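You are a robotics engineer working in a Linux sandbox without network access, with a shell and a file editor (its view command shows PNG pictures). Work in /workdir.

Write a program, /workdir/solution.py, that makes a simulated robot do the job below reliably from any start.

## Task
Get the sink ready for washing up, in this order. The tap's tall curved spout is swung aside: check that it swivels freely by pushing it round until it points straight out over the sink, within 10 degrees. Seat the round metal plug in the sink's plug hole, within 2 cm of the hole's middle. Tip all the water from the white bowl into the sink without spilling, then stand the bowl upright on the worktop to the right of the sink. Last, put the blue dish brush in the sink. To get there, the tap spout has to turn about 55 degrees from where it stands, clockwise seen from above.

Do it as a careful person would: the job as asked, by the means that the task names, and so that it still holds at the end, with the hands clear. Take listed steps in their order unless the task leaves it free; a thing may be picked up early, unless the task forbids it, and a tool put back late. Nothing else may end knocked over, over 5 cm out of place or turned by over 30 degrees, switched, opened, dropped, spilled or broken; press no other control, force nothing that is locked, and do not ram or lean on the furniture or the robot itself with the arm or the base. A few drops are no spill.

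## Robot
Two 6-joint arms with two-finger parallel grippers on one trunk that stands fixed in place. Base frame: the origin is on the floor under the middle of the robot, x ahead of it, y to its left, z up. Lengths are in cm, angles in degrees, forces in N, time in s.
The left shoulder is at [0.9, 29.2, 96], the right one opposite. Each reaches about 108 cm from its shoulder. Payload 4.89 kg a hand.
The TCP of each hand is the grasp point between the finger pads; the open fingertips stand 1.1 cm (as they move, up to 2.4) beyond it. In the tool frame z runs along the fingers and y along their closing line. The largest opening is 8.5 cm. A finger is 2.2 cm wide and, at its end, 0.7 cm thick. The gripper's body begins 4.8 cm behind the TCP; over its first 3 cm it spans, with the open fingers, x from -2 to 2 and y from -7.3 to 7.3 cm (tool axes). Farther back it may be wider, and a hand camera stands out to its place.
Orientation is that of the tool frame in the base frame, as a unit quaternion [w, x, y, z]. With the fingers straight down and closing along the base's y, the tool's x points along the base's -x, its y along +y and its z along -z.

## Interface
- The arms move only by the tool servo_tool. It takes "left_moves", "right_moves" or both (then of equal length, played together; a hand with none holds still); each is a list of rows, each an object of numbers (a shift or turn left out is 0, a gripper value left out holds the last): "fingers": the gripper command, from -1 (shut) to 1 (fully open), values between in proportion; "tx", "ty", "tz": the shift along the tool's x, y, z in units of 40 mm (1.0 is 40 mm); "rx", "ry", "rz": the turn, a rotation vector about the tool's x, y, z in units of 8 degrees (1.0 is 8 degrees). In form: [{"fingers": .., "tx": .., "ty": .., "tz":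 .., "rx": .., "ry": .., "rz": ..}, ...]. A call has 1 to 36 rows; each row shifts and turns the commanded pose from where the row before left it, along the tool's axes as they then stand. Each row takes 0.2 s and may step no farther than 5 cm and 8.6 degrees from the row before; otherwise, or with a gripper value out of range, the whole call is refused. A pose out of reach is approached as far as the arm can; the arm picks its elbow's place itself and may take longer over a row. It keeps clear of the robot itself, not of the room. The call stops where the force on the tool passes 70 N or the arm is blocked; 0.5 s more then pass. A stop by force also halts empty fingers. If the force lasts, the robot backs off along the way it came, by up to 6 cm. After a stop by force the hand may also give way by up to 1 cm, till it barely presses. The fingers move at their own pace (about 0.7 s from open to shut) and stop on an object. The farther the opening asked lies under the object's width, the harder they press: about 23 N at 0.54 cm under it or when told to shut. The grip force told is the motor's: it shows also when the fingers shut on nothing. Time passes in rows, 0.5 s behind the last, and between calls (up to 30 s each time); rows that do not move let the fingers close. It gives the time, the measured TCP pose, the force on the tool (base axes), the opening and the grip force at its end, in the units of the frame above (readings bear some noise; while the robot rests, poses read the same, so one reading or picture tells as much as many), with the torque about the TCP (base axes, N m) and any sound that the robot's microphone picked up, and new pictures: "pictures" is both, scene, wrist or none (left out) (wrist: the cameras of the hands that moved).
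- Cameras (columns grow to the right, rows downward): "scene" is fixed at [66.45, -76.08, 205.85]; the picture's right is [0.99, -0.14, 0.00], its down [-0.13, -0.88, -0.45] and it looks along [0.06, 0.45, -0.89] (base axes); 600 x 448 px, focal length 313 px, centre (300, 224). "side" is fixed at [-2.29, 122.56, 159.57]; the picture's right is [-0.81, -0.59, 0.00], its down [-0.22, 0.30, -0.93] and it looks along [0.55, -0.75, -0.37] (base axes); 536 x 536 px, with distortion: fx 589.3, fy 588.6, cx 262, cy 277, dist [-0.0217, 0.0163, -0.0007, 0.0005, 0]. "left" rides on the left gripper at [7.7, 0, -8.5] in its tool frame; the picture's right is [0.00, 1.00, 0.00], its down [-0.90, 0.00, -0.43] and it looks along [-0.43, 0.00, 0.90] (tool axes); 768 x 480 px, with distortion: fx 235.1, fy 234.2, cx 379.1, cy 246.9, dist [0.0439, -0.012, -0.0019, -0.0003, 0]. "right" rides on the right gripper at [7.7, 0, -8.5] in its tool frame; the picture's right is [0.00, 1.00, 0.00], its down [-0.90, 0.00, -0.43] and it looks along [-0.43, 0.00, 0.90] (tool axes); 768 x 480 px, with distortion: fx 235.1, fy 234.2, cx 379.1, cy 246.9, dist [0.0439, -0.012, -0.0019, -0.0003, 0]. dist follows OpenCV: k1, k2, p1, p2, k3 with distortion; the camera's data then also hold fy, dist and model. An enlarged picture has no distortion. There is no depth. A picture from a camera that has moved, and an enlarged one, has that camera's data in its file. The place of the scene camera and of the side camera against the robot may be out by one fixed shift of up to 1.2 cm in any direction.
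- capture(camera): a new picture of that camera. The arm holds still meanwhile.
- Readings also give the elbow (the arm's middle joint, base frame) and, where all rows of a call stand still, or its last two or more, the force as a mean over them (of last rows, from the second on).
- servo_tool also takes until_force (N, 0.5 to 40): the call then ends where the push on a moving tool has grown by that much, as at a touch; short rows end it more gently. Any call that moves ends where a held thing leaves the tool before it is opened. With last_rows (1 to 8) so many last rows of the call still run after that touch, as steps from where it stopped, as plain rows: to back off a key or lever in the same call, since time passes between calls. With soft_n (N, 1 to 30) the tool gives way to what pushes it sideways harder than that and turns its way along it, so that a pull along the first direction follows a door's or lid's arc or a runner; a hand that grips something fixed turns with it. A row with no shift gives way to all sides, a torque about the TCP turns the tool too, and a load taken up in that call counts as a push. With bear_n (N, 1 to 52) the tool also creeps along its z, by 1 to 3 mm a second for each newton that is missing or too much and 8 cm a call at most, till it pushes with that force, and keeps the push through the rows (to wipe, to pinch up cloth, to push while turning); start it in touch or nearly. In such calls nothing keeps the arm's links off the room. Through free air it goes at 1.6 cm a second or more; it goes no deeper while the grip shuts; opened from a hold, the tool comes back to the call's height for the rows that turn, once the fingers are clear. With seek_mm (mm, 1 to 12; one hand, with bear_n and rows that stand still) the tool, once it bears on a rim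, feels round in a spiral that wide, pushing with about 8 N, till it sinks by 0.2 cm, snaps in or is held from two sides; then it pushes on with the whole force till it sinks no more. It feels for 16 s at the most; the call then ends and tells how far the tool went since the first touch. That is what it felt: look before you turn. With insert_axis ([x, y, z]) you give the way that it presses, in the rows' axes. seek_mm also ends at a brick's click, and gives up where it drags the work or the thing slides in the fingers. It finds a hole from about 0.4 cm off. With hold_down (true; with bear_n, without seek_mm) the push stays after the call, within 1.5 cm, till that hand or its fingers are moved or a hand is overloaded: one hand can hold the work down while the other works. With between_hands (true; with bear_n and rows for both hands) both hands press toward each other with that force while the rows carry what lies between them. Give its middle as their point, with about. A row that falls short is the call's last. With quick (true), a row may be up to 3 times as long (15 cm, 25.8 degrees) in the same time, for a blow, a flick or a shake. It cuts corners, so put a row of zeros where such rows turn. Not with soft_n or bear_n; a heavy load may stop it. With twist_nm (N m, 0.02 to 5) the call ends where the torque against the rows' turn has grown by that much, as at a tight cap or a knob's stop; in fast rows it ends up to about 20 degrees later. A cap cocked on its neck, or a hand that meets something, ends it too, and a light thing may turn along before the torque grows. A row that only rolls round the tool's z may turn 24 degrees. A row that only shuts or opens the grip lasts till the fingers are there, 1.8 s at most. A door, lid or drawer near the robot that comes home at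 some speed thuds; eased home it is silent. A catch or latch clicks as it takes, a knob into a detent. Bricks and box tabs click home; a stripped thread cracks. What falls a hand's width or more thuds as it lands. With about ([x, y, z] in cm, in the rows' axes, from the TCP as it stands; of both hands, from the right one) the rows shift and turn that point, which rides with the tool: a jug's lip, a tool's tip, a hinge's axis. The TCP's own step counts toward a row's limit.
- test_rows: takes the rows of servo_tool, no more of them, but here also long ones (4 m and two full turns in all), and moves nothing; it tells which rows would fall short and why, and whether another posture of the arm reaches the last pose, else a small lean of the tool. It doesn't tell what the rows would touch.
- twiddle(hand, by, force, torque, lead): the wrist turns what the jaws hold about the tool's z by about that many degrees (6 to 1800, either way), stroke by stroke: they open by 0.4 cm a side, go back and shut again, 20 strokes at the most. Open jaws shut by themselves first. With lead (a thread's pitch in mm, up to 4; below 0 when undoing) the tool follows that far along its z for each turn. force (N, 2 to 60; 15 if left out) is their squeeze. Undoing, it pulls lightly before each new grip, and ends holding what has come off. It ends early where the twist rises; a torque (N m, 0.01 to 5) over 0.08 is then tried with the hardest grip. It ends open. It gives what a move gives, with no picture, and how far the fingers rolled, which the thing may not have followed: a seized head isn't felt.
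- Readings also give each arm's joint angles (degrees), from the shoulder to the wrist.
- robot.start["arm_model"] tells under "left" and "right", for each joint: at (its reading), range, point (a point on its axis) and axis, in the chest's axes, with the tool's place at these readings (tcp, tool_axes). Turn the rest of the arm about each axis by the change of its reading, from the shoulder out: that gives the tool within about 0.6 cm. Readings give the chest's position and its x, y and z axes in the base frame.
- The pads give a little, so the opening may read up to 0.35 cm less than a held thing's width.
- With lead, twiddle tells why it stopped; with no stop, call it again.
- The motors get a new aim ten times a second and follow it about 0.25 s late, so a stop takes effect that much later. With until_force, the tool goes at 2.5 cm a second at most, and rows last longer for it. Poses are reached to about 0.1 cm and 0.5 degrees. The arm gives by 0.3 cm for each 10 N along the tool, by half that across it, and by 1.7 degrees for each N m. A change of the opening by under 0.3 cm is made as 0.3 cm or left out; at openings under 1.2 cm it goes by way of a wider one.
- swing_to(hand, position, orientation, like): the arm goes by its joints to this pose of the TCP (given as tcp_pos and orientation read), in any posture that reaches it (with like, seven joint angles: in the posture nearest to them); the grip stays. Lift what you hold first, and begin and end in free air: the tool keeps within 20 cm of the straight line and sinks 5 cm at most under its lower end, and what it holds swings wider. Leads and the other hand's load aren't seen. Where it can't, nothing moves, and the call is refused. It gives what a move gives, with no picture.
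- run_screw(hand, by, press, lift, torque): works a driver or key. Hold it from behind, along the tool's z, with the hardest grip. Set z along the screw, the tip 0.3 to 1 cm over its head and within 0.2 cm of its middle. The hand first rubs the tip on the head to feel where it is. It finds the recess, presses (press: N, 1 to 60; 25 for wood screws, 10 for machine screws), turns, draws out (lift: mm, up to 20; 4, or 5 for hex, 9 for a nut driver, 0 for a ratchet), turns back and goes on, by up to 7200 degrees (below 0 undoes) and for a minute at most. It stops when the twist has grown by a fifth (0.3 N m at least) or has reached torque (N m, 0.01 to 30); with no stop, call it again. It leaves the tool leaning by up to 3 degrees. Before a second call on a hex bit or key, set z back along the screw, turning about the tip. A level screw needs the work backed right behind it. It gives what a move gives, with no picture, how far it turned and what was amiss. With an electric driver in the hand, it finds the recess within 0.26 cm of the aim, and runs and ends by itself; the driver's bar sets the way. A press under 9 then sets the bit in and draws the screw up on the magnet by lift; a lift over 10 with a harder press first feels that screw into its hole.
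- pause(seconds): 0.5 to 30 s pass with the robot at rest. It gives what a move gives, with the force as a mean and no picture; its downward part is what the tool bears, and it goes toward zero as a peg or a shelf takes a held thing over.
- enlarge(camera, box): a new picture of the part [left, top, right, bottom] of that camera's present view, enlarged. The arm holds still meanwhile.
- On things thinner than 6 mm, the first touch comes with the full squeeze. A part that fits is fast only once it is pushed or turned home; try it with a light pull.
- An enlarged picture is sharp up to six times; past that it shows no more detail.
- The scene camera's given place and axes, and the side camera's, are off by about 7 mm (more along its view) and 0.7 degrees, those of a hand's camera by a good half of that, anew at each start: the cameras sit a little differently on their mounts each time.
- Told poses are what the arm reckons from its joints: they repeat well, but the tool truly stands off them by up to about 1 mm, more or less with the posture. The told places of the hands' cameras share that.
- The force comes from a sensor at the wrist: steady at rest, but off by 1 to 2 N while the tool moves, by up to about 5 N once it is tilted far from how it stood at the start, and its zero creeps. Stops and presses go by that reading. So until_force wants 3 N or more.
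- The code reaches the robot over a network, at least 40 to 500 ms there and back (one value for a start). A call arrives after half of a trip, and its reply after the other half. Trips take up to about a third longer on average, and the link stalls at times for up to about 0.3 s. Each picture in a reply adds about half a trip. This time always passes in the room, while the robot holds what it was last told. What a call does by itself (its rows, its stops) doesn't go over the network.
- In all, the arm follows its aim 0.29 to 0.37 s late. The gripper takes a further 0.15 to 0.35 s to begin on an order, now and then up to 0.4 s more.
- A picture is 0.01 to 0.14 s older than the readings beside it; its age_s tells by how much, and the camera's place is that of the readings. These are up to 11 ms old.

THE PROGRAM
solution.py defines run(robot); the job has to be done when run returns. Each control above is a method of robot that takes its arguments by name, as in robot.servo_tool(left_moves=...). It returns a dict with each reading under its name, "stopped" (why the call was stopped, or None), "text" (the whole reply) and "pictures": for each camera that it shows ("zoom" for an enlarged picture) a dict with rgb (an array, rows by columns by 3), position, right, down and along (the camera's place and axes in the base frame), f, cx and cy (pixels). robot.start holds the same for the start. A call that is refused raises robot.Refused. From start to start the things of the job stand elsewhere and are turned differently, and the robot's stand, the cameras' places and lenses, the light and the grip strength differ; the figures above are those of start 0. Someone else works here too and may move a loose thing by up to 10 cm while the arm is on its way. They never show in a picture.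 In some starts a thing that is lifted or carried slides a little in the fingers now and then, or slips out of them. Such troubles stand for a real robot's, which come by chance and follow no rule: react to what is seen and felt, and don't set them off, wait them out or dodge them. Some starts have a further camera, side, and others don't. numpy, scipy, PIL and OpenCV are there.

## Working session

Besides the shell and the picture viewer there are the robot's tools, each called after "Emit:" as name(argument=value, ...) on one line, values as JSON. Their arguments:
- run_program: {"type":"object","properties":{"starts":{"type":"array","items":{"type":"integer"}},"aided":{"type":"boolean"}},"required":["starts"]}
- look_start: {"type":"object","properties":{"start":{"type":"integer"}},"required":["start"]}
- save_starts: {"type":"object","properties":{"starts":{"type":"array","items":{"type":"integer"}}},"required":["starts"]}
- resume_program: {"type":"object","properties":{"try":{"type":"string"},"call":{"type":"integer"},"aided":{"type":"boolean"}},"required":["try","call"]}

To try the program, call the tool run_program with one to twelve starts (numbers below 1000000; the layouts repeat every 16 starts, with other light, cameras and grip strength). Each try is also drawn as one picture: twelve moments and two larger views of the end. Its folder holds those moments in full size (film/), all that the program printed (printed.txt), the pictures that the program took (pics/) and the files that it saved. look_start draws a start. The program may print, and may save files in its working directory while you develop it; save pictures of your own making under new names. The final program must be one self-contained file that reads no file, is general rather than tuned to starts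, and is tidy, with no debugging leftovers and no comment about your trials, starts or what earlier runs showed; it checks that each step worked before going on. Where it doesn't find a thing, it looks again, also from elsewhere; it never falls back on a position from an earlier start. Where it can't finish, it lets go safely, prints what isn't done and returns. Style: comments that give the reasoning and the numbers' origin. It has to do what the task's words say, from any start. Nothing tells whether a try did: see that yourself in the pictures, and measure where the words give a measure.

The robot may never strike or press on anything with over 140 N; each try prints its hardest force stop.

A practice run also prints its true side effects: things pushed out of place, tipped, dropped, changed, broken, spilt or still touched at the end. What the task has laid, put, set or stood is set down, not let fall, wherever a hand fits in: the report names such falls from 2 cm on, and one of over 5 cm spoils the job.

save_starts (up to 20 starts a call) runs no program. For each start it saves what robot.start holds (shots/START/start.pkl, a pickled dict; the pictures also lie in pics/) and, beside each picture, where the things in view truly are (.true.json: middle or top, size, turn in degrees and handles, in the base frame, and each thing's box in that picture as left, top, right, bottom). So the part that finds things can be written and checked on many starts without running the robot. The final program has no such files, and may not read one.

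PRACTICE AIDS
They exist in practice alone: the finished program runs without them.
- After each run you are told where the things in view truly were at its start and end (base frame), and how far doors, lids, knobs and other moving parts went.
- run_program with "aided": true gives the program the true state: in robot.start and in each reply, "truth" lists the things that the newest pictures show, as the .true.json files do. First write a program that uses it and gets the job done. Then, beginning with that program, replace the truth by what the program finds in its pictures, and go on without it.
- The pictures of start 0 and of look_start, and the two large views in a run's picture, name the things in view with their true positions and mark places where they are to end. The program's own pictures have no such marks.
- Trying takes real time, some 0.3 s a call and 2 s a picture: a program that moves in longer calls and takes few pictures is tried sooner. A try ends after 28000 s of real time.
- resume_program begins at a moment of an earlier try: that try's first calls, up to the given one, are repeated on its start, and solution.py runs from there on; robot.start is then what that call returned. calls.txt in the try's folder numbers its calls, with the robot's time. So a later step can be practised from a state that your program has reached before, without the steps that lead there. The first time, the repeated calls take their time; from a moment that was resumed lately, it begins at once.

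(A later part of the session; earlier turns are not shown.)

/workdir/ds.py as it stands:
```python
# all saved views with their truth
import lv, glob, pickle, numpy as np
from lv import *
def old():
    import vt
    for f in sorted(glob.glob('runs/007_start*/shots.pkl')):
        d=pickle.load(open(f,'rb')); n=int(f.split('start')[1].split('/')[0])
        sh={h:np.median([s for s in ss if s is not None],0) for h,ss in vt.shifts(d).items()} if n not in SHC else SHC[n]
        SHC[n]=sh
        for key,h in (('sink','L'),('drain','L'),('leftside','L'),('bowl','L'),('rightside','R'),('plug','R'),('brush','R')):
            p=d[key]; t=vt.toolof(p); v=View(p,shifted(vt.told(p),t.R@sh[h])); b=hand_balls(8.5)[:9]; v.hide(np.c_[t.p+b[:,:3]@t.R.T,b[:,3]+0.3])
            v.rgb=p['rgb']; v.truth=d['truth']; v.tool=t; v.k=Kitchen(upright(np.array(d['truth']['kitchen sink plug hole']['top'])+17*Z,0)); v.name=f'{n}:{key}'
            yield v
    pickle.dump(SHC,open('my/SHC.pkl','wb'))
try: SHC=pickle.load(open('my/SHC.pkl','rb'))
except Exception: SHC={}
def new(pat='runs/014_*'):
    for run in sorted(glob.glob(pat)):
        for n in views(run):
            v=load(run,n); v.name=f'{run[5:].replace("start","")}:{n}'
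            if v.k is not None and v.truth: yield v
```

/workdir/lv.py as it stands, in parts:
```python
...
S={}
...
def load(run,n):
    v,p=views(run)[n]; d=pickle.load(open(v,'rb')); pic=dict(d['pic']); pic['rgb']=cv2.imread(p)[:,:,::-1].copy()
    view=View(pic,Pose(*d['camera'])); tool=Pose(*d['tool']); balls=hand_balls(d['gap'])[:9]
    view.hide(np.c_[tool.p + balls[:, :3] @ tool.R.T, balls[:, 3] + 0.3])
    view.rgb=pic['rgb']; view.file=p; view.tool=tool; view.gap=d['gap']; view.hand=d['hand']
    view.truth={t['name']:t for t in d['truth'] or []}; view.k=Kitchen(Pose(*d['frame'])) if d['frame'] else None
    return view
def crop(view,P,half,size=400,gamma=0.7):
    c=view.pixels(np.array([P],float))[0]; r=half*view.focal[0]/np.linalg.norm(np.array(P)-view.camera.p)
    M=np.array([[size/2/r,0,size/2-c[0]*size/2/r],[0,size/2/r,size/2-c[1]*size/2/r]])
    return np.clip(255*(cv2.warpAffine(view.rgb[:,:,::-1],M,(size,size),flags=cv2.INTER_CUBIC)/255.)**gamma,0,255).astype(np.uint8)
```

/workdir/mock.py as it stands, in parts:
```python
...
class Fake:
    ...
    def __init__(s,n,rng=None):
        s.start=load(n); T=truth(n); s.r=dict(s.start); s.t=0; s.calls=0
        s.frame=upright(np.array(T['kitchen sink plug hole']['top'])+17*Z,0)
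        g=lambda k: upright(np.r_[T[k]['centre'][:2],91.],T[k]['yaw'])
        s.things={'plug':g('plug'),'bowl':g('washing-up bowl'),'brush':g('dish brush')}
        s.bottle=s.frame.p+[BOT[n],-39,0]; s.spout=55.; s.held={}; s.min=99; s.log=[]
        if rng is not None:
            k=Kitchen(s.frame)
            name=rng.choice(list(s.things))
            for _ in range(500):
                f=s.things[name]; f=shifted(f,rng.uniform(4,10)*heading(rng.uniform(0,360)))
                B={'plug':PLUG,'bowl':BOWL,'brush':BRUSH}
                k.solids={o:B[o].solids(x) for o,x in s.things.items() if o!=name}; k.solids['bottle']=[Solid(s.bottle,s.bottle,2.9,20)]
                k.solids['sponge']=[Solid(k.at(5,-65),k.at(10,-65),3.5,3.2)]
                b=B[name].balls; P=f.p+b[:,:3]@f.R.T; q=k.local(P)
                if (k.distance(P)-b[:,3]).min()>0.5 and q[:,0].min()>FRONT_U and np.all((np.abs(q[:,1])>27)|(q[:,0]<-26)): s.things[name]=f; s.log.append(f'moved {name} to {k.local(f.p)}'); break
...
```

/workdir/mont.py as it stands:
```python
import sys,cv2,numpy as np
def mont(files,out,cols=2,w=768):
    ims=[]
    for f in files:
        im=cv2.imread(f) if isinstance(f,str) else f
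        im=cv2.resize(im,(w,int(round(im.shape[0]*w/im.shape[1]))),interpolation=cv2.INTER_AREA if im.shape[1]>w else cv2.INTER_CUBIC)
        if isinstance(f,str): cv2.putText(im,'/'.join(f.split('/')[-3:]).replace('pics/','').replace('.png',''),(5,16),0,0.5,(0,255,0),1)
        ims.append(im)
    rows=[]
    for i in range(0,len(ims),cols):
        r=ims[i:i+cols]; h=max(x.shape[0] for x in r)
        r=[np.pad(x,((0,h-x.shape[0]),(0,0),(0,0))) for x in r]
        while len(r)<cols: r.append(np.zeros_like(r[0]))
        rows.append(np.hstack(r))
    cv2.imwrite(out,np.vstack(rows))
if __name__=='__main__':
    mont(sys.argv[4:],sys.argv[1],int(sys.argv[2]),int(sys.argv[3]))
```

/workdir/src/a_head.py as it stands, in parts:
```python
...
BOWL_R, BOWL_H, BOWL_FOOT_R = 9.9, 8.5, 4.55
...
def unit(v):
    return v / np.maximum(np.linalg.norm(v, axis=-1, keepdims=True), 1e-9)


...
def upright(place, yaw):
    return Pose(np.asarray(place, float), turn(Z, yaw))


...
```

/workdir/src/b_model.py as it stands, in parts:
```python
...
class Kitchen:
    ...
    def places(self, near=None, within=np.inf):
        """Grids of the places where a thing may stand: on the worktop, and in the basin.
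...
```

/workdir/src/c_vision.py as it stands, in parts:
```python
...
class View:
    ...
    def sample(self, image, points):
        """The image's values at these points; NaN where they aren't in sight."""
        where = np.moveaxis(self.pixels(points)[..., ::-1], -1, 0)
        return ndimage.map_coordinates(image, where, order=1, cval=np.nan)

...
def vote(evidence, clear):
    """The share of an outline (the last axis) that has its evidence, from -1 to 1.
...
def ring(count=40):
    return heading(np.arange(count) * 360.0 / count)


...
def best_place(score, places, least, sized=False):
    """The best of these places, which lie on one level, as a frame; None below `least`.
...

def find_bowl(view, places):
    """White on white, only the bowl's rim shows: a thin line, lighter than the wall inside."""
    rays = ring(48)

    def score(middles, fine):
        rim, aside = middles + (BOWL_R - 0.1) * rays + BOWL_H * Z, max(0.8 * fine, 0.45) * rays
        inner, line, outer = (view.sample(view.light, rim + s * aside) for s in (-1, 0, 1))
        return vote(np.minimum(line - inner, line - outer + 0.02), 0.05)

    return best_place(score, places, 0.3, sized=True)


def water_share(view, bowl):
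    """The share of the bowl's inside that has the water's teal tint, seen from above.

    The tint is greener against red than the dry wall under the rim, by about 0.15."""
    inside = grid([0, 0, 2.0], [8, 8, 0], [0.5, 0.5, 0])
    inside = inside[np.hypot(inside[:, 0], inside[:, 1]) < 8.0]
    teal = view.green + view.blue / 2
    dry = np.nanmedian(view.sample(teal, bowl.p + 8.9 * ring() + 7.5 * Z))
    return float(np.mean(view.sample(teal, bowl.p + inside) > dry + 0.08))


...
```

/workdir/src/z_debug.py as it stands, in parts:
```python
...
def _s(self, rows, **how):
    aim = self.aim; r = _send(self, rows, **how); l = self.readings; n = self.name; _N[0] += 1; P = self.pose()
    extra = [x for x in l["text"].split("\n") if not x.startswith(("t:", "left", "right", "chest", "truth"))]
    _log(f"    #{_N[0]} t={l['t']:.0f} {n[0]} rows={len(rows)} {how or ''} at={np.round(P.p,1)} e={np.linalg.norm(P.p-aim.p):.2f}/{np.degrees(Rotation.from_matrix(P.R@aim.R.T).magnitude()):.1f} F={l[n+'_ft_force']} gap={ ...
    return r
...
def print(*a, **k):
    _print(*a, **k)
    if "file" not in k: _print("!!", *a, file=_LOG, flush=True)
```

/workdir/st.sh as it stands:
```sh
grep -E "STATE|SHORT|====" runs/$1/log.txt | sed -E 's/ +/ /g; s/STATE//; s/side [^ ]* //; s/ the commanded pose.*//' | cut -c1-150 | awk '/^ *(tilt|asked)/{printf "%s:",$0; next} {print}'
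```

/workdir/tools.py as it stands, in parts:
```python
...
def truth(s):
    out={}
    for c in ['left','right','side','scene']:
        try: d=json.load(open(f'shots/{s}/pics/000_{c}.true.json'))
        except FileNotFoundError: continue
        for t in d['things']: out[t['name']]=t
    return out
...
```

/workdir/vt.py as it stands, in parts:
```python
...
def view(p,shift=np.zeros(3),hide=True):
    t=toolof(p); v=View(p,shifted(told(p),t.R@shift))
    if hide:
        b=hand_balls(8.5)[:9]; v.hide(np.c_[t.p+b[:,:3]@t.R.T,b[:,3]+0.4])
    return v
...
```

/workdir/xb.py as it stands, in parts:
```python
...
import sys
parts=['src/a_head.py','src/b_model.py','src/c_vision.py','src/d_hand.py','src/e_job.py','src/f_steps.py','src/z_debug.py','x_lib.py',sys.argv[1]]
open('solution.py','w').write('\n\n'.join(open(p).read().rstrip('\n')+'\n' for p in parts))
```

```bash
cd /workdir && ./st.sh 018_start0; python3 mont.py my/hook0.png 2 640 $(ls runs/018_start0/pics/*left.png | tail -4)
```

```text
  gap 4.37 gf 17.1 Fz -15.2 T 0.44 tilt 5 cz 97.5 | rel 69 zr -2.39 yr -2.56 | rel 59 zr -2.31 yr -0.72
  gap 4.37 gf 17.3 Fz -15.1 T 0.46 tilt 5 cz 97.5 | rel 69 zr -2.39 yr -2.56 | rel 59 zr -2.31 yr -0.72
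  tilt 20:  gap 4.32 gf 17.0 Fz -14.6 T 0.57 tilt 24 cz 99.9 | rel 68 zr -2.46 yr -2.46
  tilt 30:  gap 4.27 gf 15.1 Fz -11.6 T 0.44 tilt 33 cz 101.3 | rel 68 zr -2.43 yr -2.53
  tilt 35:  gap 4.15 gf 13.2 Fz -10.6 T 0.39 tilt 36 cz 101.9 | rel 66 zr -2.43 yr -2.27
  tilt 40:  gap 2.35 gf 16.5 Fz -9.6 T 0.55 tilt 23 cz 103.6 | rel 47 zr -2.11 yr -1.26
  tilt 45:  gap 2.35 gf 15.1 Fz -9.8 T 0.50 tilt 28 cz 103.9 | rel 47 zr -2.07 yr -1.43
  tilt 50:  gap 2.33 gf 15.3 Fz -9.5 T 0.54 tilt 32 cz 104.3 | rel 46 zr -2.11 yr -1.23
  tilt 55:  gap 2.28 gf 14.5 Fz -8.9 T 0.50 tilt 37 cz 104.6 | rel 46 zr -2.11 yr -1.27
  tilt 60:  gap 1.97 gf 17.0 Fz -8.1 T 0.50 tilt 37 cz 105.2 | rel 41 zr -2.12 yr -1.05
  tilt 70:  gap 1.97 gf 16.3 Fz -6.9 T 0.27 tilt 47 cz 105.5 | rel 41 zr -2.13 yr -1.12
  tilt 80:  gap 1.97 gf 16.8 Fz -5.6 T 0.12 tilt 57 cz 105.5 | rel 41 zr -2.18 yr -1.06
  tilt 90:  gap 1.63 gf 12.2 Fz -4.9 T 0.04 tilt 57 cz 105.3 | rel 31 zr -1.99 yr -0.73
  tilt 100:  gap 1.15 gf 22.4 Fz -4.6 T 0.05 tilt 56 cz 104.7 | rel 20 zr -1.92 yr -0.52
  tilt 110:  gap 1.15 gf 22.8 Fz -3.9 T 0.18 tilt 65 cz 103.2 | rel 19 zr -1.73 yr -0.45
```

```bash
cd /workdir && grep -h "spot bowl" runs/017_start{6,4,3,0}/log.txt | cut -c1-110 | awk '{printf "%s %s|", $3, $(NF-1)}'; cat > v1.py <<'E'
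from lv import *
ims=[]
import re
for run in ('017_start6','017_start4','017_start3','017_start0'):
    ns=[int(m) for m in re.findall(r'spot bowl view(\d+) \[',open(f'runs/{run}/log.txt').read())]
    for n in (ns[:3] if run!='017_start0' else ns[:1]) + (ns[-1:] if run in('017_start4','017_start3') else []):
        v=load('runs/'+run,n); P=np.array(v.truth['washing-up bowl']['centre'],float); P[2]+=3
        im=crop(v,P,15,320,1.3); cv2.putText(im,f'{run[4:]} {n}',(3,14),0,.5,(0,255,0)); ims.append(im)
cv2.imwrite('my/p1.png',np.vstack([np.hstack(ims[i:i+4]) for i in (0,4,8)]))
E
python3 v1.py
```

```text
view5 q=[0.79]|view94 q=[0.63]|view116 q=[0.04]|view119 q=[0.62]|view121 q=[0.11]|view123 q=[0.59]|view125 q=[0.3]|view127 q=[0.13]|view129 q=[0.65]|view131 q=[0.28]|view133 q=[0.6]|view135 q=[0.31]|view137 q=[0.07]|view139 q=[0.62]|view141 q=[0.29]|view143 q=[0.62]|view145 q=[0.06]|view5 q=[0.78]|view102 q=[0.7]|view124 q=[0.31]|view127 q=[0.57]|view150 q=[0.36]|view155 q=[0.57]|view5 q=[0.75]|view73 q=[0.66]|view94 q=[0.08]|view97 q=[0.76]|view99 q=[0.63]|view122 q=[0.46]|view126 q=[0.55]|view5 q=[0.71]|view87 q=[0.68]|view101 q=[0.08]|view103 q=[0.17]|view105 q=[0.14]|view107 q=[0.13]|view110 q=[0.07]|view112 q=[0.1]|view115 q=[0.17]|view117 q=[0.13]|view119 q=[0.11]|
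```

View /workdir/my/p1.png

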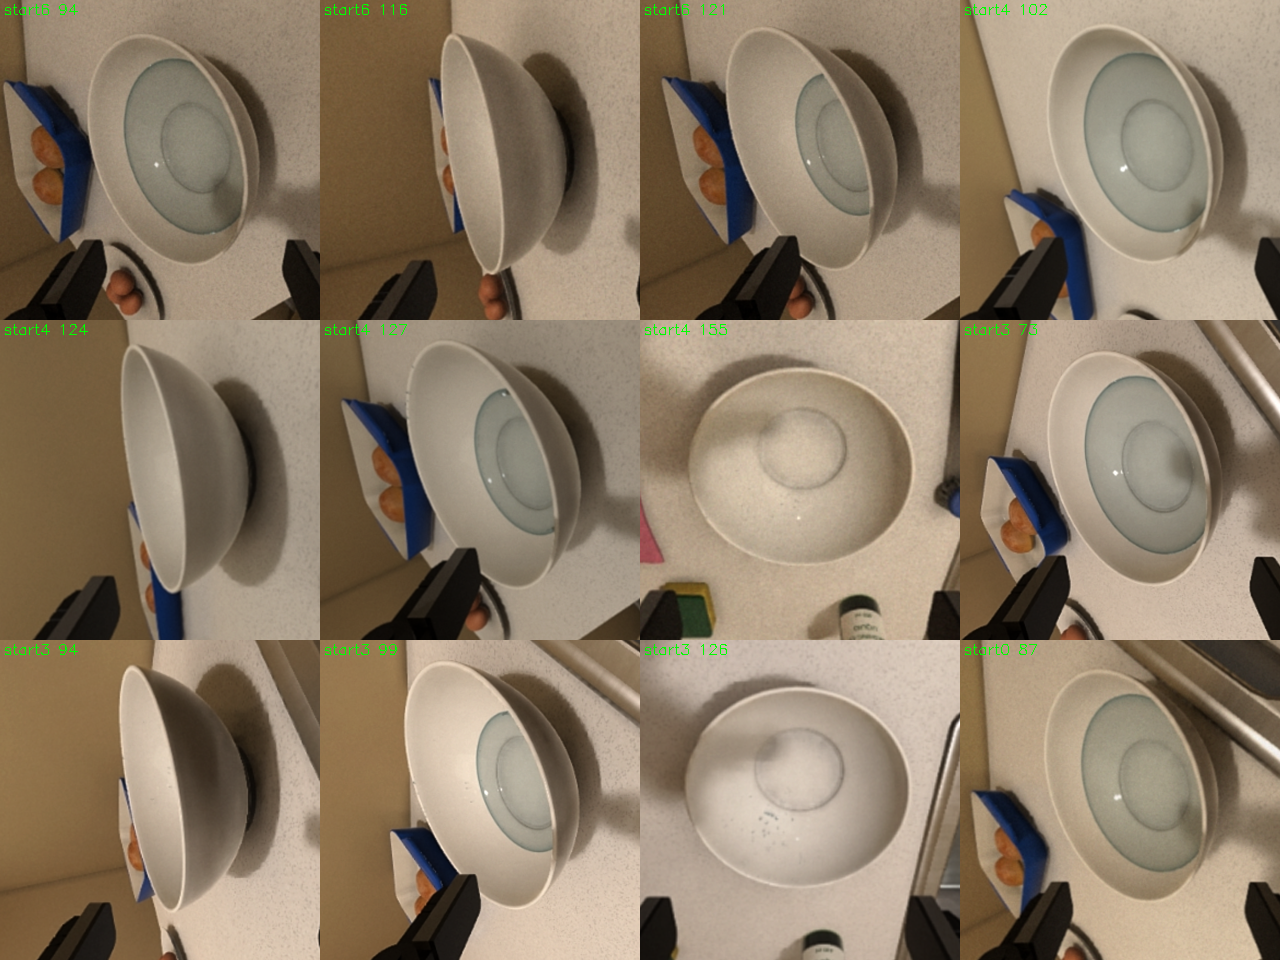

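```bash
cd /workdir && python3 - <<'E'
s=open('src/c_vision.py').read()
a=s.index('def find_bowl('); b=s.index('def water_share(')
s=s[:a]+'''def find_bowl(view, places):
    """White on white, only the bowl's rim shows: a line 0.4 cm wide, lighter than both sides."""
    rays = ring(48)

    def score(middles, fine):
        rim = middles + (BOWL_R - 0.15) * rays + BOWL_H * Z
        across = unit(np.cross(np.cross(Z, rays), rim - view.camera.p))
        light = [view.sample(view.light, rim + off * across)
                 for off in (-0.4 - 0.3 * fine, -0.25 * fine, 0.0, 0.25 * fine, 0.4 + 0.3 * fine)]
        line = np.max(light[1:4], 0)
        return vote(line - np.maximum(light[0], light[4]) + 0.01, 0.05)

    return best_place(score, places, 0.4, sized=True)


'''+s[b:]
open('src/c_vision.py','w').write(s)
E
cat > v4.py <<'E'
from ds import *
import itertools,sys,warnings
warnings.simplefilter('ignore')
np.set_printoptions(precision=2,suppress=True,linewidth=200)
Q=[]; _s=S['search']
def s2(*a,**k):
    r=_s(*a,**k); Q.append(r); return r
S['search']=s2
def q(fn,v,pl):
    Q.clear()
    if not len(pl): return None,-9
    fn(v,pl); return Q[-1] if Q else (None,-9)
src=itertools.chain(old(),new('runs/017_*')) if len(sys.argv)<2 else new(sys.argv[1])
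R=[];F=[]
for i,v in enumerate(src):
    t=v.truth.get('washing-up bowl'); 
    if not t or t['tilt']>3 or t['centre'][2]<94: continue
    P=np.array(t['centre'],float); P[2]=91
    top,floor=v.k.places(); d=np.hypot(*(top-P)[:,:2].T)
    if np.isfinite(v.sample(v.light,P+8.5*Z+9.8*ring())).mean()>.75:
        b,s=q(find_bowl,v,top[d<14]); D=P+8.5*Z-v.camera.p
        R.append((np.linalg.norm(D),np.degrees(np.arcsin(-D[2]/np.linalg.norm(D))),s,*(b-P),water_share(v,upright(b,0)),v.name))
    if i%6==0:
        b,s=q(find_bowl,v,top[d>4]); F.append(round(s,2))
R.sort(key=lambda r:r[0])
for r in R:
    if r[0]<42 or r[2]<.5: print('d=%.0f el=%.0f q=%.2f err %.2f %.2f %.2f water %.2f %s'%r)
far=np.array([r[:6] for r in R if r[0]>=42]); print(len(far),far.min(0),far.max(0)); print('false',sorted(F)[-8:])
E
timeout 570 python3 v4.py
```

```text
d=22 el=36 q=0.75 err -0.25 -0.25 0.12 water 0.00 017_4:102
d=22 el=25 q=0.75 err -0.20 -0.20 -0.02 water 0.01 017_4:127
d=23 el=25 q=0.59 err -0.05 0.00 -0.08 water 0.00 017_4:150
d=23 el=25 q=0.74 err -0.17 0.04 0.02 water 0.01 017_6:125
d=23 el=36 q=0.75 err -0.22 -0.01 0.12 water 0.00 017_6:94
d=23 el=36 q=0.78 err -0.21 -0.22 0.20 water 0.00 017_3:73
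d=23 el=25 q=0.76 err -0.12 0.09 -0.03 water 0.01 017_6:145
d=23 el=26 q=0.77 err -0.12 0.14 -0.03 water 0.01 017_6:141
d=23 el=25 q=0.77 err -0.12 0.14 -0.03 water 0.01 017_6:121
d=23 el=26 q=0.77 err -0.17 0.14 -0.03 water 0.01 017_6:131
d=24 el=26 q=0.79 err -0.21 -0.28 0.10 water 0.01 017_3:99
d=24 el=25 q=0.77 err -0.12 0.14 -0.03 water 0.01 017_6:135
d=24 el=36 q=0.72 err 0.07 -0.10 0.28 water 0.00 017_0:87
d=24 el=25 q=0.63 err -0.28 -0.00 0.00 water 0.00 017_3:122
d=25 el=30 q=0.88 err -0.00 -0.15 0.05 water 0.00 21:bowl
d=25 el=29 q=0.93 err -0.15 0.10 0.20 water 0.00 30:bowl
d=25 el=30 q=0.85 err 0.05 -0.25 0.20 water 0.00 24:bowl
d=25 el=30 q=0.88 err 0.05 -0.15 0.35 water 0.00 19:bowl
d=25 el=30 q=0.84 err -0.05 0.00 0.10 water 0.00 18:bowl
d=26 el=30 q=0.87 err -0.05 -0.15 0.10 water 0.00 22:bowl
d=26 el=30 q=0.92 err -0.05 -0.05 0.15 water 0.00 16:bowl
d=26 el=25 q=0.89 err -0.12 0.09 -0.08 water 0.00 017_6:127
d=26 el=25 q=0.90 err -0.12 0.14 -0.08 water 0.00 017_6:137
d=26 el=10 q=0.82 err 0.20 -0.10 -0.12 water 0.00 017_4:124
d=26 el=29 q=0.90 err -0.15 -0.15 0.10 water 0.00 28:bowl
d=26 el=29 q=0.84 err 0.05 -0.10 0.20 water 0.00 26:bowl
d=27 el=29 q=0.94 err -0.10 -0.35 0.20 water 0.00 23:bowl
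d=27 el=11 q=0.62 err -0.26 -0.17 0.05 water 0.00 017_3:94
d=27 el=10 q=0.83 err 0.23 0.54 -0.12 water 0.00 017_6:116
d=30 el=59 q=0.62 err -0.10 0.30 0.12 water 0.00 017_4:155
d=32 el=60 q=0.58 err -0.13 0.05 0.15 water 0.00 017_3:126
d=33 el=63 q=0.56 err -0.10 -0.25 -0.08 water 0.00 017_4:50
d=37 el=70 q=0.85 err 0.10 -0.10 0.25 water 0.00 30:leftside
d=39 el=66 q=0.79 err -0.10 -0.05 -0.10 water 0.00 21:leftside
d=39 el=63 q=0.51 err -0.45 -0.05 0.58 water 0.00 017_4:45
d=40 el=64 q=0.74 err -0.30 -0.40 0.10 water 0.00 23:leftside
d=41 el=61 q=0.54 err -0.15 -0.25 -0.10 water 0.00 22:leftside
d=77 el=14 q=0.02 err -0.46 1.25 -0.30 water 0.00 017_3:150
d=82 el=13 q=0.37 err -3.05 -1.95 -0.12 water 0.00 017_4:178
19 [43.02 12.83  0.02 -3.05 -1.95 -0.35] [81.9  55.64  0.91  0.3   1.25  0.5 ]
false [0.22, 0.22, 0.23, 0.24, 0.24, 0.24, 0.26, 0.31]
```

```bash
cd /workdir && wc -l src/*.py && cat src/a_head.py src/b_model.py
```

```text
  140 src/a_head.py
  232 src/b_model.py
  325 src/c_vision.py
  139 src/d_hand.py
  352 src/e_job.py
  238 src/f_steps.py
   71 src/z_debug.py
 1497 total
"""Gets the sink ready for washing up: spout, plug, bowl of water, dish brush.

Lengths are in cm, angles in degrees, forces in N. Places are in the base frame, unless they
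are called (u, v, w): those are measured from the point of the worktop's plane that lies over
the plug hole, u toward the wall, v to the left and w up.

The sizes of the things below were measured in enlarged, rectified pictures of them. Where the
things stand is found anew in the pictures, right before each is touched.
"""
import itertools
from collections import namedtuple

import cv2
import numpy as np
from scipy import ndimage
from scipy.spatial import KDTree
from scipy.spatial.transform import Rotation

X, Y, Z = np.eye(3)

# The worktop and the sink, as (u, v, w).
USUAL_TOP = 91.0             # standard worktop height: only the seed of the fit to the sink
FRONT_U, WALL_U = -34.5, 27.1
FLANGE_U, FLANGE_V = 25.5, 27.0      # half sizes of the sink's steel flange
BASIN_U, BASIN_V = (-20.3, 14.3), 21.8
BASIN_CORNER, BASIN_DEPTH = 6.0, 17.0
SEAL_R = 2.5                 # the middle of the black seal in the plug hole, 1 cm wide

# The tap: a riser, a half circle and a short piece that hangs down, all of one tube.
TAP_U = 20.5
SPOUT_REACH, SPOUT_BEND_W, SPOUT_TIP_W, SPOUT_TUBE = 19.0, 25.2, 20.7, 1.1

# The loose things.
PLUG_R, PLUG_EDGE_H = 3.4, 0.35
KNOB_R, KNOB_H = 0.95, 2.15          # the knob's head: its radius and the height of its middle
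BOWL_R, BOWL_H, BOWL_FOOT_R = 9.9, 8.5, 4.55
BRUSH_HEAD_X, BRUSH_HEAD_R, BRUSH_HEAD_H = 10.0, 2.1, 3.1    # from the middle of its 25 cm
BOTTLE_R, BOTTLE_H = 2.9, 20.5

FULL_GAP = 8.5
CALL_ROWS = 36


class Trouble(Exception):
    """A step can't be done."""


# --------------------------------------------------------------------------------------------
# Geometry
# --------------------------------------------------------------------------------------------

Pose = namedtuple("Pose", "p R")


def unit(v):
    return v / np.maximum(np.linalg.norm(v, axis=-1, keepdims=True), 1e-9)


def turn(axis, degrees):
    return Rotation.from_rotvec(unit(np.asarray(axis, float)) * np.radians(degrees)).as_matrix()


def heading(degrees):
    """The level unit vector (or vectors) at this angle from the base's x."""
    a = np.radians(degrees)
    return np.stack([np.cos(a), np.sin(a), np.zeros_like(a)], -1)


def bearing(v):
    return float(np.degrees(np.arctan2(v[1], v[0])))


def wrap(degrees):
    return (degrees + 180.0) % 360.0 - 180.0


def level_distance(a, b):
    return float(np.hypot(a[0] - b[0], a[1] - b[1]))


def compose(a, b):
    return Pose(a.p + a.R @ b.p, a.R @ b.R)


def invert(a):
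    return Pose(-a.R.T @ a.p, a.R.T)


def shifted(pose, by):
    return Pose(pose.p + by, pose.R)


def backed(pose, by):
    """The tool drawn back along its fingers."""
    return shifted(pose, -by * pose.R[:, 2])


def upright(place, yaw):
    return Pose(np.asarray(place, float), turn(Z, yaw))


def tool_axes(yaw, lean=0.0, toward=0.0):
    """Fingers down with the camera looking along `yaw`, then their tips swung by `lean` toward
    the heading `toward`."""
    return turn(np.cross(heading(toward), Z), lean) @ turn(Z, yaw) @ np.diag([-1.0, 1.0, -1.0])


def tip_reach(gap):
    """How far the fingertips stand beyond the TCP: 2.4 shut, 1.1 open, on the links' arc."""
    return 2.4 - 1.3 * (gap / FULL_GAP) ** 2.5


def leg(a, b, anchor=np.zeros(3), step=3.0, swing=7.0, long_way=False, eased=False):
    """Poses from a to b (both included) on which the tool's point `anchor` goes straight.

    Eased, the speed rises and falls as a half sine, once for each call that the leg takes;
    `step` and `swing` are then its peak."""
    spin = Rotation.from_matrix(b.R @ a.R.T).as_rotvec()
    angle = np.linalg.norm(spin)
    if long_way:
        spin, angle = spin * (1 - 2 * np.pi / angle), 2 * np.pi - angle
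    start, end = a.p + a.R @ anchor, b.p + b.R @ anchor
    way = np.linalg.norm(end - start) + angle * np.linalg.norm(anchor)
    count = max(way / step, np.degrees(angle) / swing, 0.1) * (np.pi / 2 if eased else 1.0)
    calls = int(np.ceil(count / (CALL_ROWS - 2))) if eased else 1
    s = np.linspace(0, calls, calls * int(np.ceil(count / calls)) + 1)
    if eased:
        s = (s // 1 + (1 - np.cos(np.pi * (s % 1))) / 2) / calls
    R = Rotation.from_rotvec(s[:, None] * spin).as_matrix() @ a.R
    return Pose(start + s[:, None] * (end - start) - R @ anchor, R)


def joined(legs):
    return Pose(*(np.concatenate([parts[0][:1]] + [part[1:] for part in parts])
                  for parts in zip(*legs)))


def through(poses, **how):
    """The straight legs through these poses, as one path."""
    return joined([leg(a, b, **how) for a, b in zip(poses, poses[1:])])
# --------------------------------------------------------------------------------------------
# The arm and the room as solids. The controller keeps clear of the robot only, so every path
# is tried on these first.
# --------------------------------------------------------------------------------------------

def balls_between(a, b, count):
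    return [a + (b - a) * s for s in np.linspace(0, 1, count)]


def hand_balls(gap):
    """Rows of x, y, z, radius in the tool frame; the first four are the fingers."""
    half, tip = gap / 2, tip_reach(gap)
    fingers = [(0, s * (half + out), tip - back, 1.1)
               for s in (-1, 1) for out, back in ((0.1, 1.0), (0.5, 3.0))]
    links = [(0, s * min(half + 2.3, 5.3), tip - 5.5, 2.0) for s in (-1, 1)]
    knuckles = [(0, s * 4.8, -8.0, 2.4) for s in (-1, 1)]
    body = [(0, 0, z, 4.2) for z in (-9.0, -12.5, -16.0, -19.5, -23.0, -26.2)]
    camera = [(8.3, 0, -9.8, 3.3), (5.0, 0, -11.5, 2.2), (-5.0, 0, -10.5, 2.8)]
    return np.array(fingers + links + knuckles + body + camera, float)


class Arm:
    """One arm in the posture it starts in (elbow up), solved in closed form."""

    def __init__(self, start, hand):
        model = start["arm_model"][hand]
        axes = np.array(start["chest axes"]).T
        point = np.array(model["point"]) @ axes.T + start["chest position"]
        tcp = axes @ model["tcp"] + start["chest position"]
        self.side = 1 if hand == "right" else -1
        self.base = point[0]
        across = unit(point[1] - point[0])
        offset = (point - self.base) @ across
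        in_plane = point - offset[:, None] * across
        self.upper_offset, self.fore_offset, self.wrist_offset = offset[[1, 3, 5]]
        self.upper = np.linalg.norm(in_plane[3] - in_plane[1])
        self.fore = np.linalg.norm(in_plane[4] - in_plane[3])
        along = axes @ np.array(model["tool_axes"][2])
        self.tool = (tcp - point[5]) @ along
        self.wrist = np.linalg.norm(tcp - self.tool * along - point[5])

    def outward(self, place):
        """The heading of the arm's plane when its wrist is over this place."""
        d = place - self.base
        return bearing(d) - self.side * np.degrees(
            np.arcsin(min(1.0, self.wrist_offset / np.hypot(d[0], d[1]))))

    def links(self, path):
        """Balls that cover the links at each pose, their radii, and what the joints have left
        before a limit, in cm or the like."""
        z_tool, x_tool = path.R[:, :, 2], path.R[:, :, 0]
        hub = path.p - self.tool * z_tool
        d = hub - self.base
        radius = np.hypot(d[:, 0], d[:, 1])
        plane = np.arctan2(d[:, 1], d[:, 0]) - self.side * np.arcsin(
            np.minimum(1.0, self.wrist_offset / radius))
        out = heading(np.degrees(plane))
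        across = self.side * np.cross(Z, out)
        normal = self.side * np.cross(z_tool, across)
        link = unit(normal)
        wrist2 = hub - self.wrist * link
        wrist1 = wrist2 - (self.wrist_offset - self.fore_offset) * across
        ahead, above = np.sum((wrist1 - self.base) * out, 1), wrist1[:, 2] - self.base[2]
        span = np.hypot(ahead, above)
        rise = np.arctan2(above, ahead) + np.arccos(np.clip(
            (self.upper ** 2 + span ** 2 - self.fore ** 2) / (2 * self.upper * span), -1, 1))
        bend = self.base + self.upper * (np.cos(rise)[:, None] * out + np.sin(rise)[:, None] * Z)
        elbow = bend + self.fore_offset * across
        roll = np.degrees(np.unwrap(np.arctan2(
            np.sum(np.cross(x_tool, link) * z_tool, 1), -np.sum(link * x_tool, 1))))
        # Radii: the links' and housings' own, as the fixed cameras show them, rounded up.
        parts = [(balls_between(self.base + self.upper_offset * across,
                                bend + self.upper_offset * across, 6)[2:], 5.5),
                 (balls_between(elbow + 2 * across, elbow + 14 * across, 3), 6.2),
                 (balls_between(elbow, wrist1, 10), 4.4),
                 (balls_between(wrist1 - 2 * across, wrist2, 4), 4.3),
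                 (balls_between(wrist2 - link, hub, 4), 4.3)]
        centres = np.stack([c for balls, _ in parts for c in balls], 1)
        radii = np.array([r for balls, r in parts for _ in balls])
        left = np.min([
            2.0 * (self.upper + self.fore - span),       # a straight elbow
            span - 22.0, radius - 22.0,                  # folded, or over its own base
            20.0 * (np.linalg.norm(normal, axis=1) - 0.3),   # the wrist's singularity
            (175.0 - np.abs(roll)) / 5.0], 0)            # the last joint's range
        return centres, radii, left


Solid = namedtuple("Solid", "a b radius height")     # stands on the line a-b, grown by radius


def solid_distance(solid, points):
    a, ab = solid.a[:2], solid.b[:2] - solid.a[:2]
    d = points[..., :2] - a
    s = np.clip(d @ ab / max(ab @ ab, 1e-9), 0, 1)
    aside = np.linalg.norm(d - s[..., None] * ab, axis=-1) - solid.radius
    over = points[..., 2] - solid.a[2] - solid.height
    return np.where((aside > 0) & (over > 0), np.hypot(aside, over), np.maximum(aside, over))


class Kitchen:
    """The sink's frame, the spout's angle and the loose things as they were last seen."""

    def __init__(self, frame):
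        self.frame = frame
        self.yaw = bearing(frame.R[:, 0])
        self.top = frame.p[2]
        # The angles at which the spout may stand (0 is straight out): any, till it is measured.
        self.spout = list(range(-60, 61, 15))
        self.solids = {}

    def at(self, u, v, w=0.0):
        return self.frame.p + self.frame.R @ np.array([u, v, w], float)

    def local(self, points):
        return (points - self.frame.p) @ self.frame.R

    def hole(self):
        return self.at(0, 0, -BASIN_DEPTH)

    def spout_way(self, angle):
        return heading(self.yaw + 180.0 + angle)

    def spout_end(self, angle, w):
        return self.at(TAP_U, 0, w) + SPOUT_REACH * self.spout_way(angle)

    def inside_basin(self, points):
        """How far the points lie inside the basin's walls, seen from above."""
        q = self.local(points)
        du = np.abs(q[..., 0] - np.mean(BASIN_U)) - (np.ptp(BASIN_U) / 2 - BASIN_CORNER)
        dv = np.abs(q[..., 1]) - (BASIN_V - BASIN_CORNER)
        return BASIN_CORNER - (np.hypot(np.maximum(du, 0), np.maximum(dv, 0))
                               + np.minimum(np.maximum(du, dv), 0))

    def places(self, near=None, within=np.inf):
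        """Grids of the places where a thing may stand: on the worktop, and in the basin.

        The corners of the flange and of the basin are left out: they are as round as the plug."""
        uv = grid([(FRONT_U + WALL_U) / 2, 0, 0], [(WALL_U - FRONT_U) / 2, 100, 0],
                  [PLACE_STEP, PLACE_STEP, 0])
        places = self.frame.p + uv @ self.frame.R.T
        if near is not None:
            places = places[np.linalg.norm((places - near)[:, :2], axis=1) < within]
        inside = self.inside_basin(places)
        corner = np.abs(np.abs(self.local(places)[:, :2]) - [FLANGE_U - 3.4, FLANGE_V - 3.4]).max(1)
        return places[(inside < 0) & (corner > 2.5)], places[inside > 4.2] - BASIN_DEPTH * Z

    def floor_in_sight(self, eye, places):
        """Those places on the basin's floor that its rim doesn't hide."""
        crossing = places + (eye - places) * (self.top - places[:, 2:]) / (eye[2] - places[:, 2:])
        return places[(self.inside_basin(crossing) > 0) | (eye[2] < self.top)]

    def worktop_distance(self, points):
        q = self.local(points)
        before, w = FRONT_U - q[..., 0], q[..., 2]
        slab = np.where((before > 0) & (w > 0), np.hypot(before, w), np.maximum(before, w))
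        inside = self.inside_basin(points)
        basin = np.minimum(np.hypot(inside, np.maximum(w, 0)), w + BASIN_DEPTH)
        return np.where(inside > 0, basin, slab)

    def spout_distance(self, points, angle):
        d = points - self.at(TAP_U, 0)
        way = self.spout_way(angle)
        r, aside, w = d @ way, d @ np.cross(Z, way), d[..., 2]
        bend = SPOUT_REACH / 2
        arc = np.abs(np.hypot(r - bend, w - SPOUT_BEND_W) - bend)
        straight = np.minimum(np.abs(r), np.hypot(r - SPOUT_REACH, np.maximum(SPOUT_TIP_W - w, 0)))
        return np.hypot(np.where(w > SPOUT_BEND_W, arc, straight), aside) - SPOUT_TUBE

    def distance(self, points, ignore=()):
        """From the points to the wall, the tap and the loose things."""
        # The tap's body and its lever, which stands 7 cm to the right and 17 cm high.
        body = Solid(self.at(TAP_U, 0), self.at(TAP_U, -7.0), 3.0, 17.5)
        d = [WALL_U - self.local(points)[..., 0], solid_distance(body, points)]
        d += [solid_distance(solid, points) for name, solids in self.solids.items()
              for solid in solids if name not in ignore]
        if "spout" not in ignore:
            d += [self.spout_distance(points, angle) for angle in self.spout]
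        return np.min(d, 0)

    def slack(self, arm, path, gap, load=None, ignore=(), landing=False):
        """The least room that the arm, the hand and its load have anywhere on the path.

        `load` holds balls in the tool frame. With `landing`, the fingers and the load are meant
        to come down to the surface under them, so that doesn't count."""
        centres, radii, left = arm.links(path)
        hand = hand_balls(gap)
        low = np.arange(len(hand)) < 6
        if load is not None:
            hand, low = np.vstack([hand, load]), np.r_[low, np.ones(len(load), bool)]
        riding = path.p[:, None] + np.einsum("nij,mj->nmi", path.R, hand[:, :3])
        lifted = riding + (5.0 if landing else 0.0) * low[:, None] * Z
        forearm = slice(7, 18)
        own = (np.linalg.norm(riding[:, :, None] - centres[:, None, forearm], axis=-1)
               - hand[:, 3, None] - radii[forearm])
        return min(left.min(), own.min() + 2.0,
                   (self.worktop_distance(centres) - radii).min(),
                   (self.distance(centres, [n for n in ignore if n != "spout"]) - radii).min(),
                   (self.worktop_distance(lifted) - hand[:, 3]).min(),
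                   (self.distance(riding, ignore) - hand[:, 3]).min())


def plug_balls():
    return np.array([(*(2.9 * heading(a))[:2], 0.5, 0.5) for a in range(0, 360, 45)])


def bowl_balls():
    """Points on the bowl's rim, belly and foot, from the middle of its foot."""
    rings = ((BOWL_R, BOWL_H, 24), (8.6, 4.2, 16), (BOWL_FOOT_R, 0.0, 8))
    return np.array([(*(r * heading(360.0 * i / n))[:2], h, 0.1)
                     for r, h, n in rings for i in range(n)])


def brush_height(x):
    """Of the middle of the handle, as the brush stands on its bristles and its tail."""
    return np.interp(x, [-11.5, -6.5, 0.0, 5.0, 7.0], [0.8, 1.3, 2.4, 3.2, 3.3])


def brush_half_width(x):
    return np.interp(x, [-4.0, 0.5, 4.0, 8.0], [1.15, 0.85, 0.8, 1.0])


def brush_balls():
    """The brush from its middle on the ground, with its head toward +x."""
    handle = [(x, 0, brush_height(x), 1.0) for x in np.linspace(-11.5, 7, 9)]
    return np.array(handle + [(BRUSH_HEAD_X, 0, 2.5, 2.6)])


def carried(balls, hold):
    """A thing's balls in the tool frame; `hold` is the tool's pose in the thing's frame."""
    return np.c_[(balls[:, :3] - hold.p) @ hold.R, balls[:, 3]]
```

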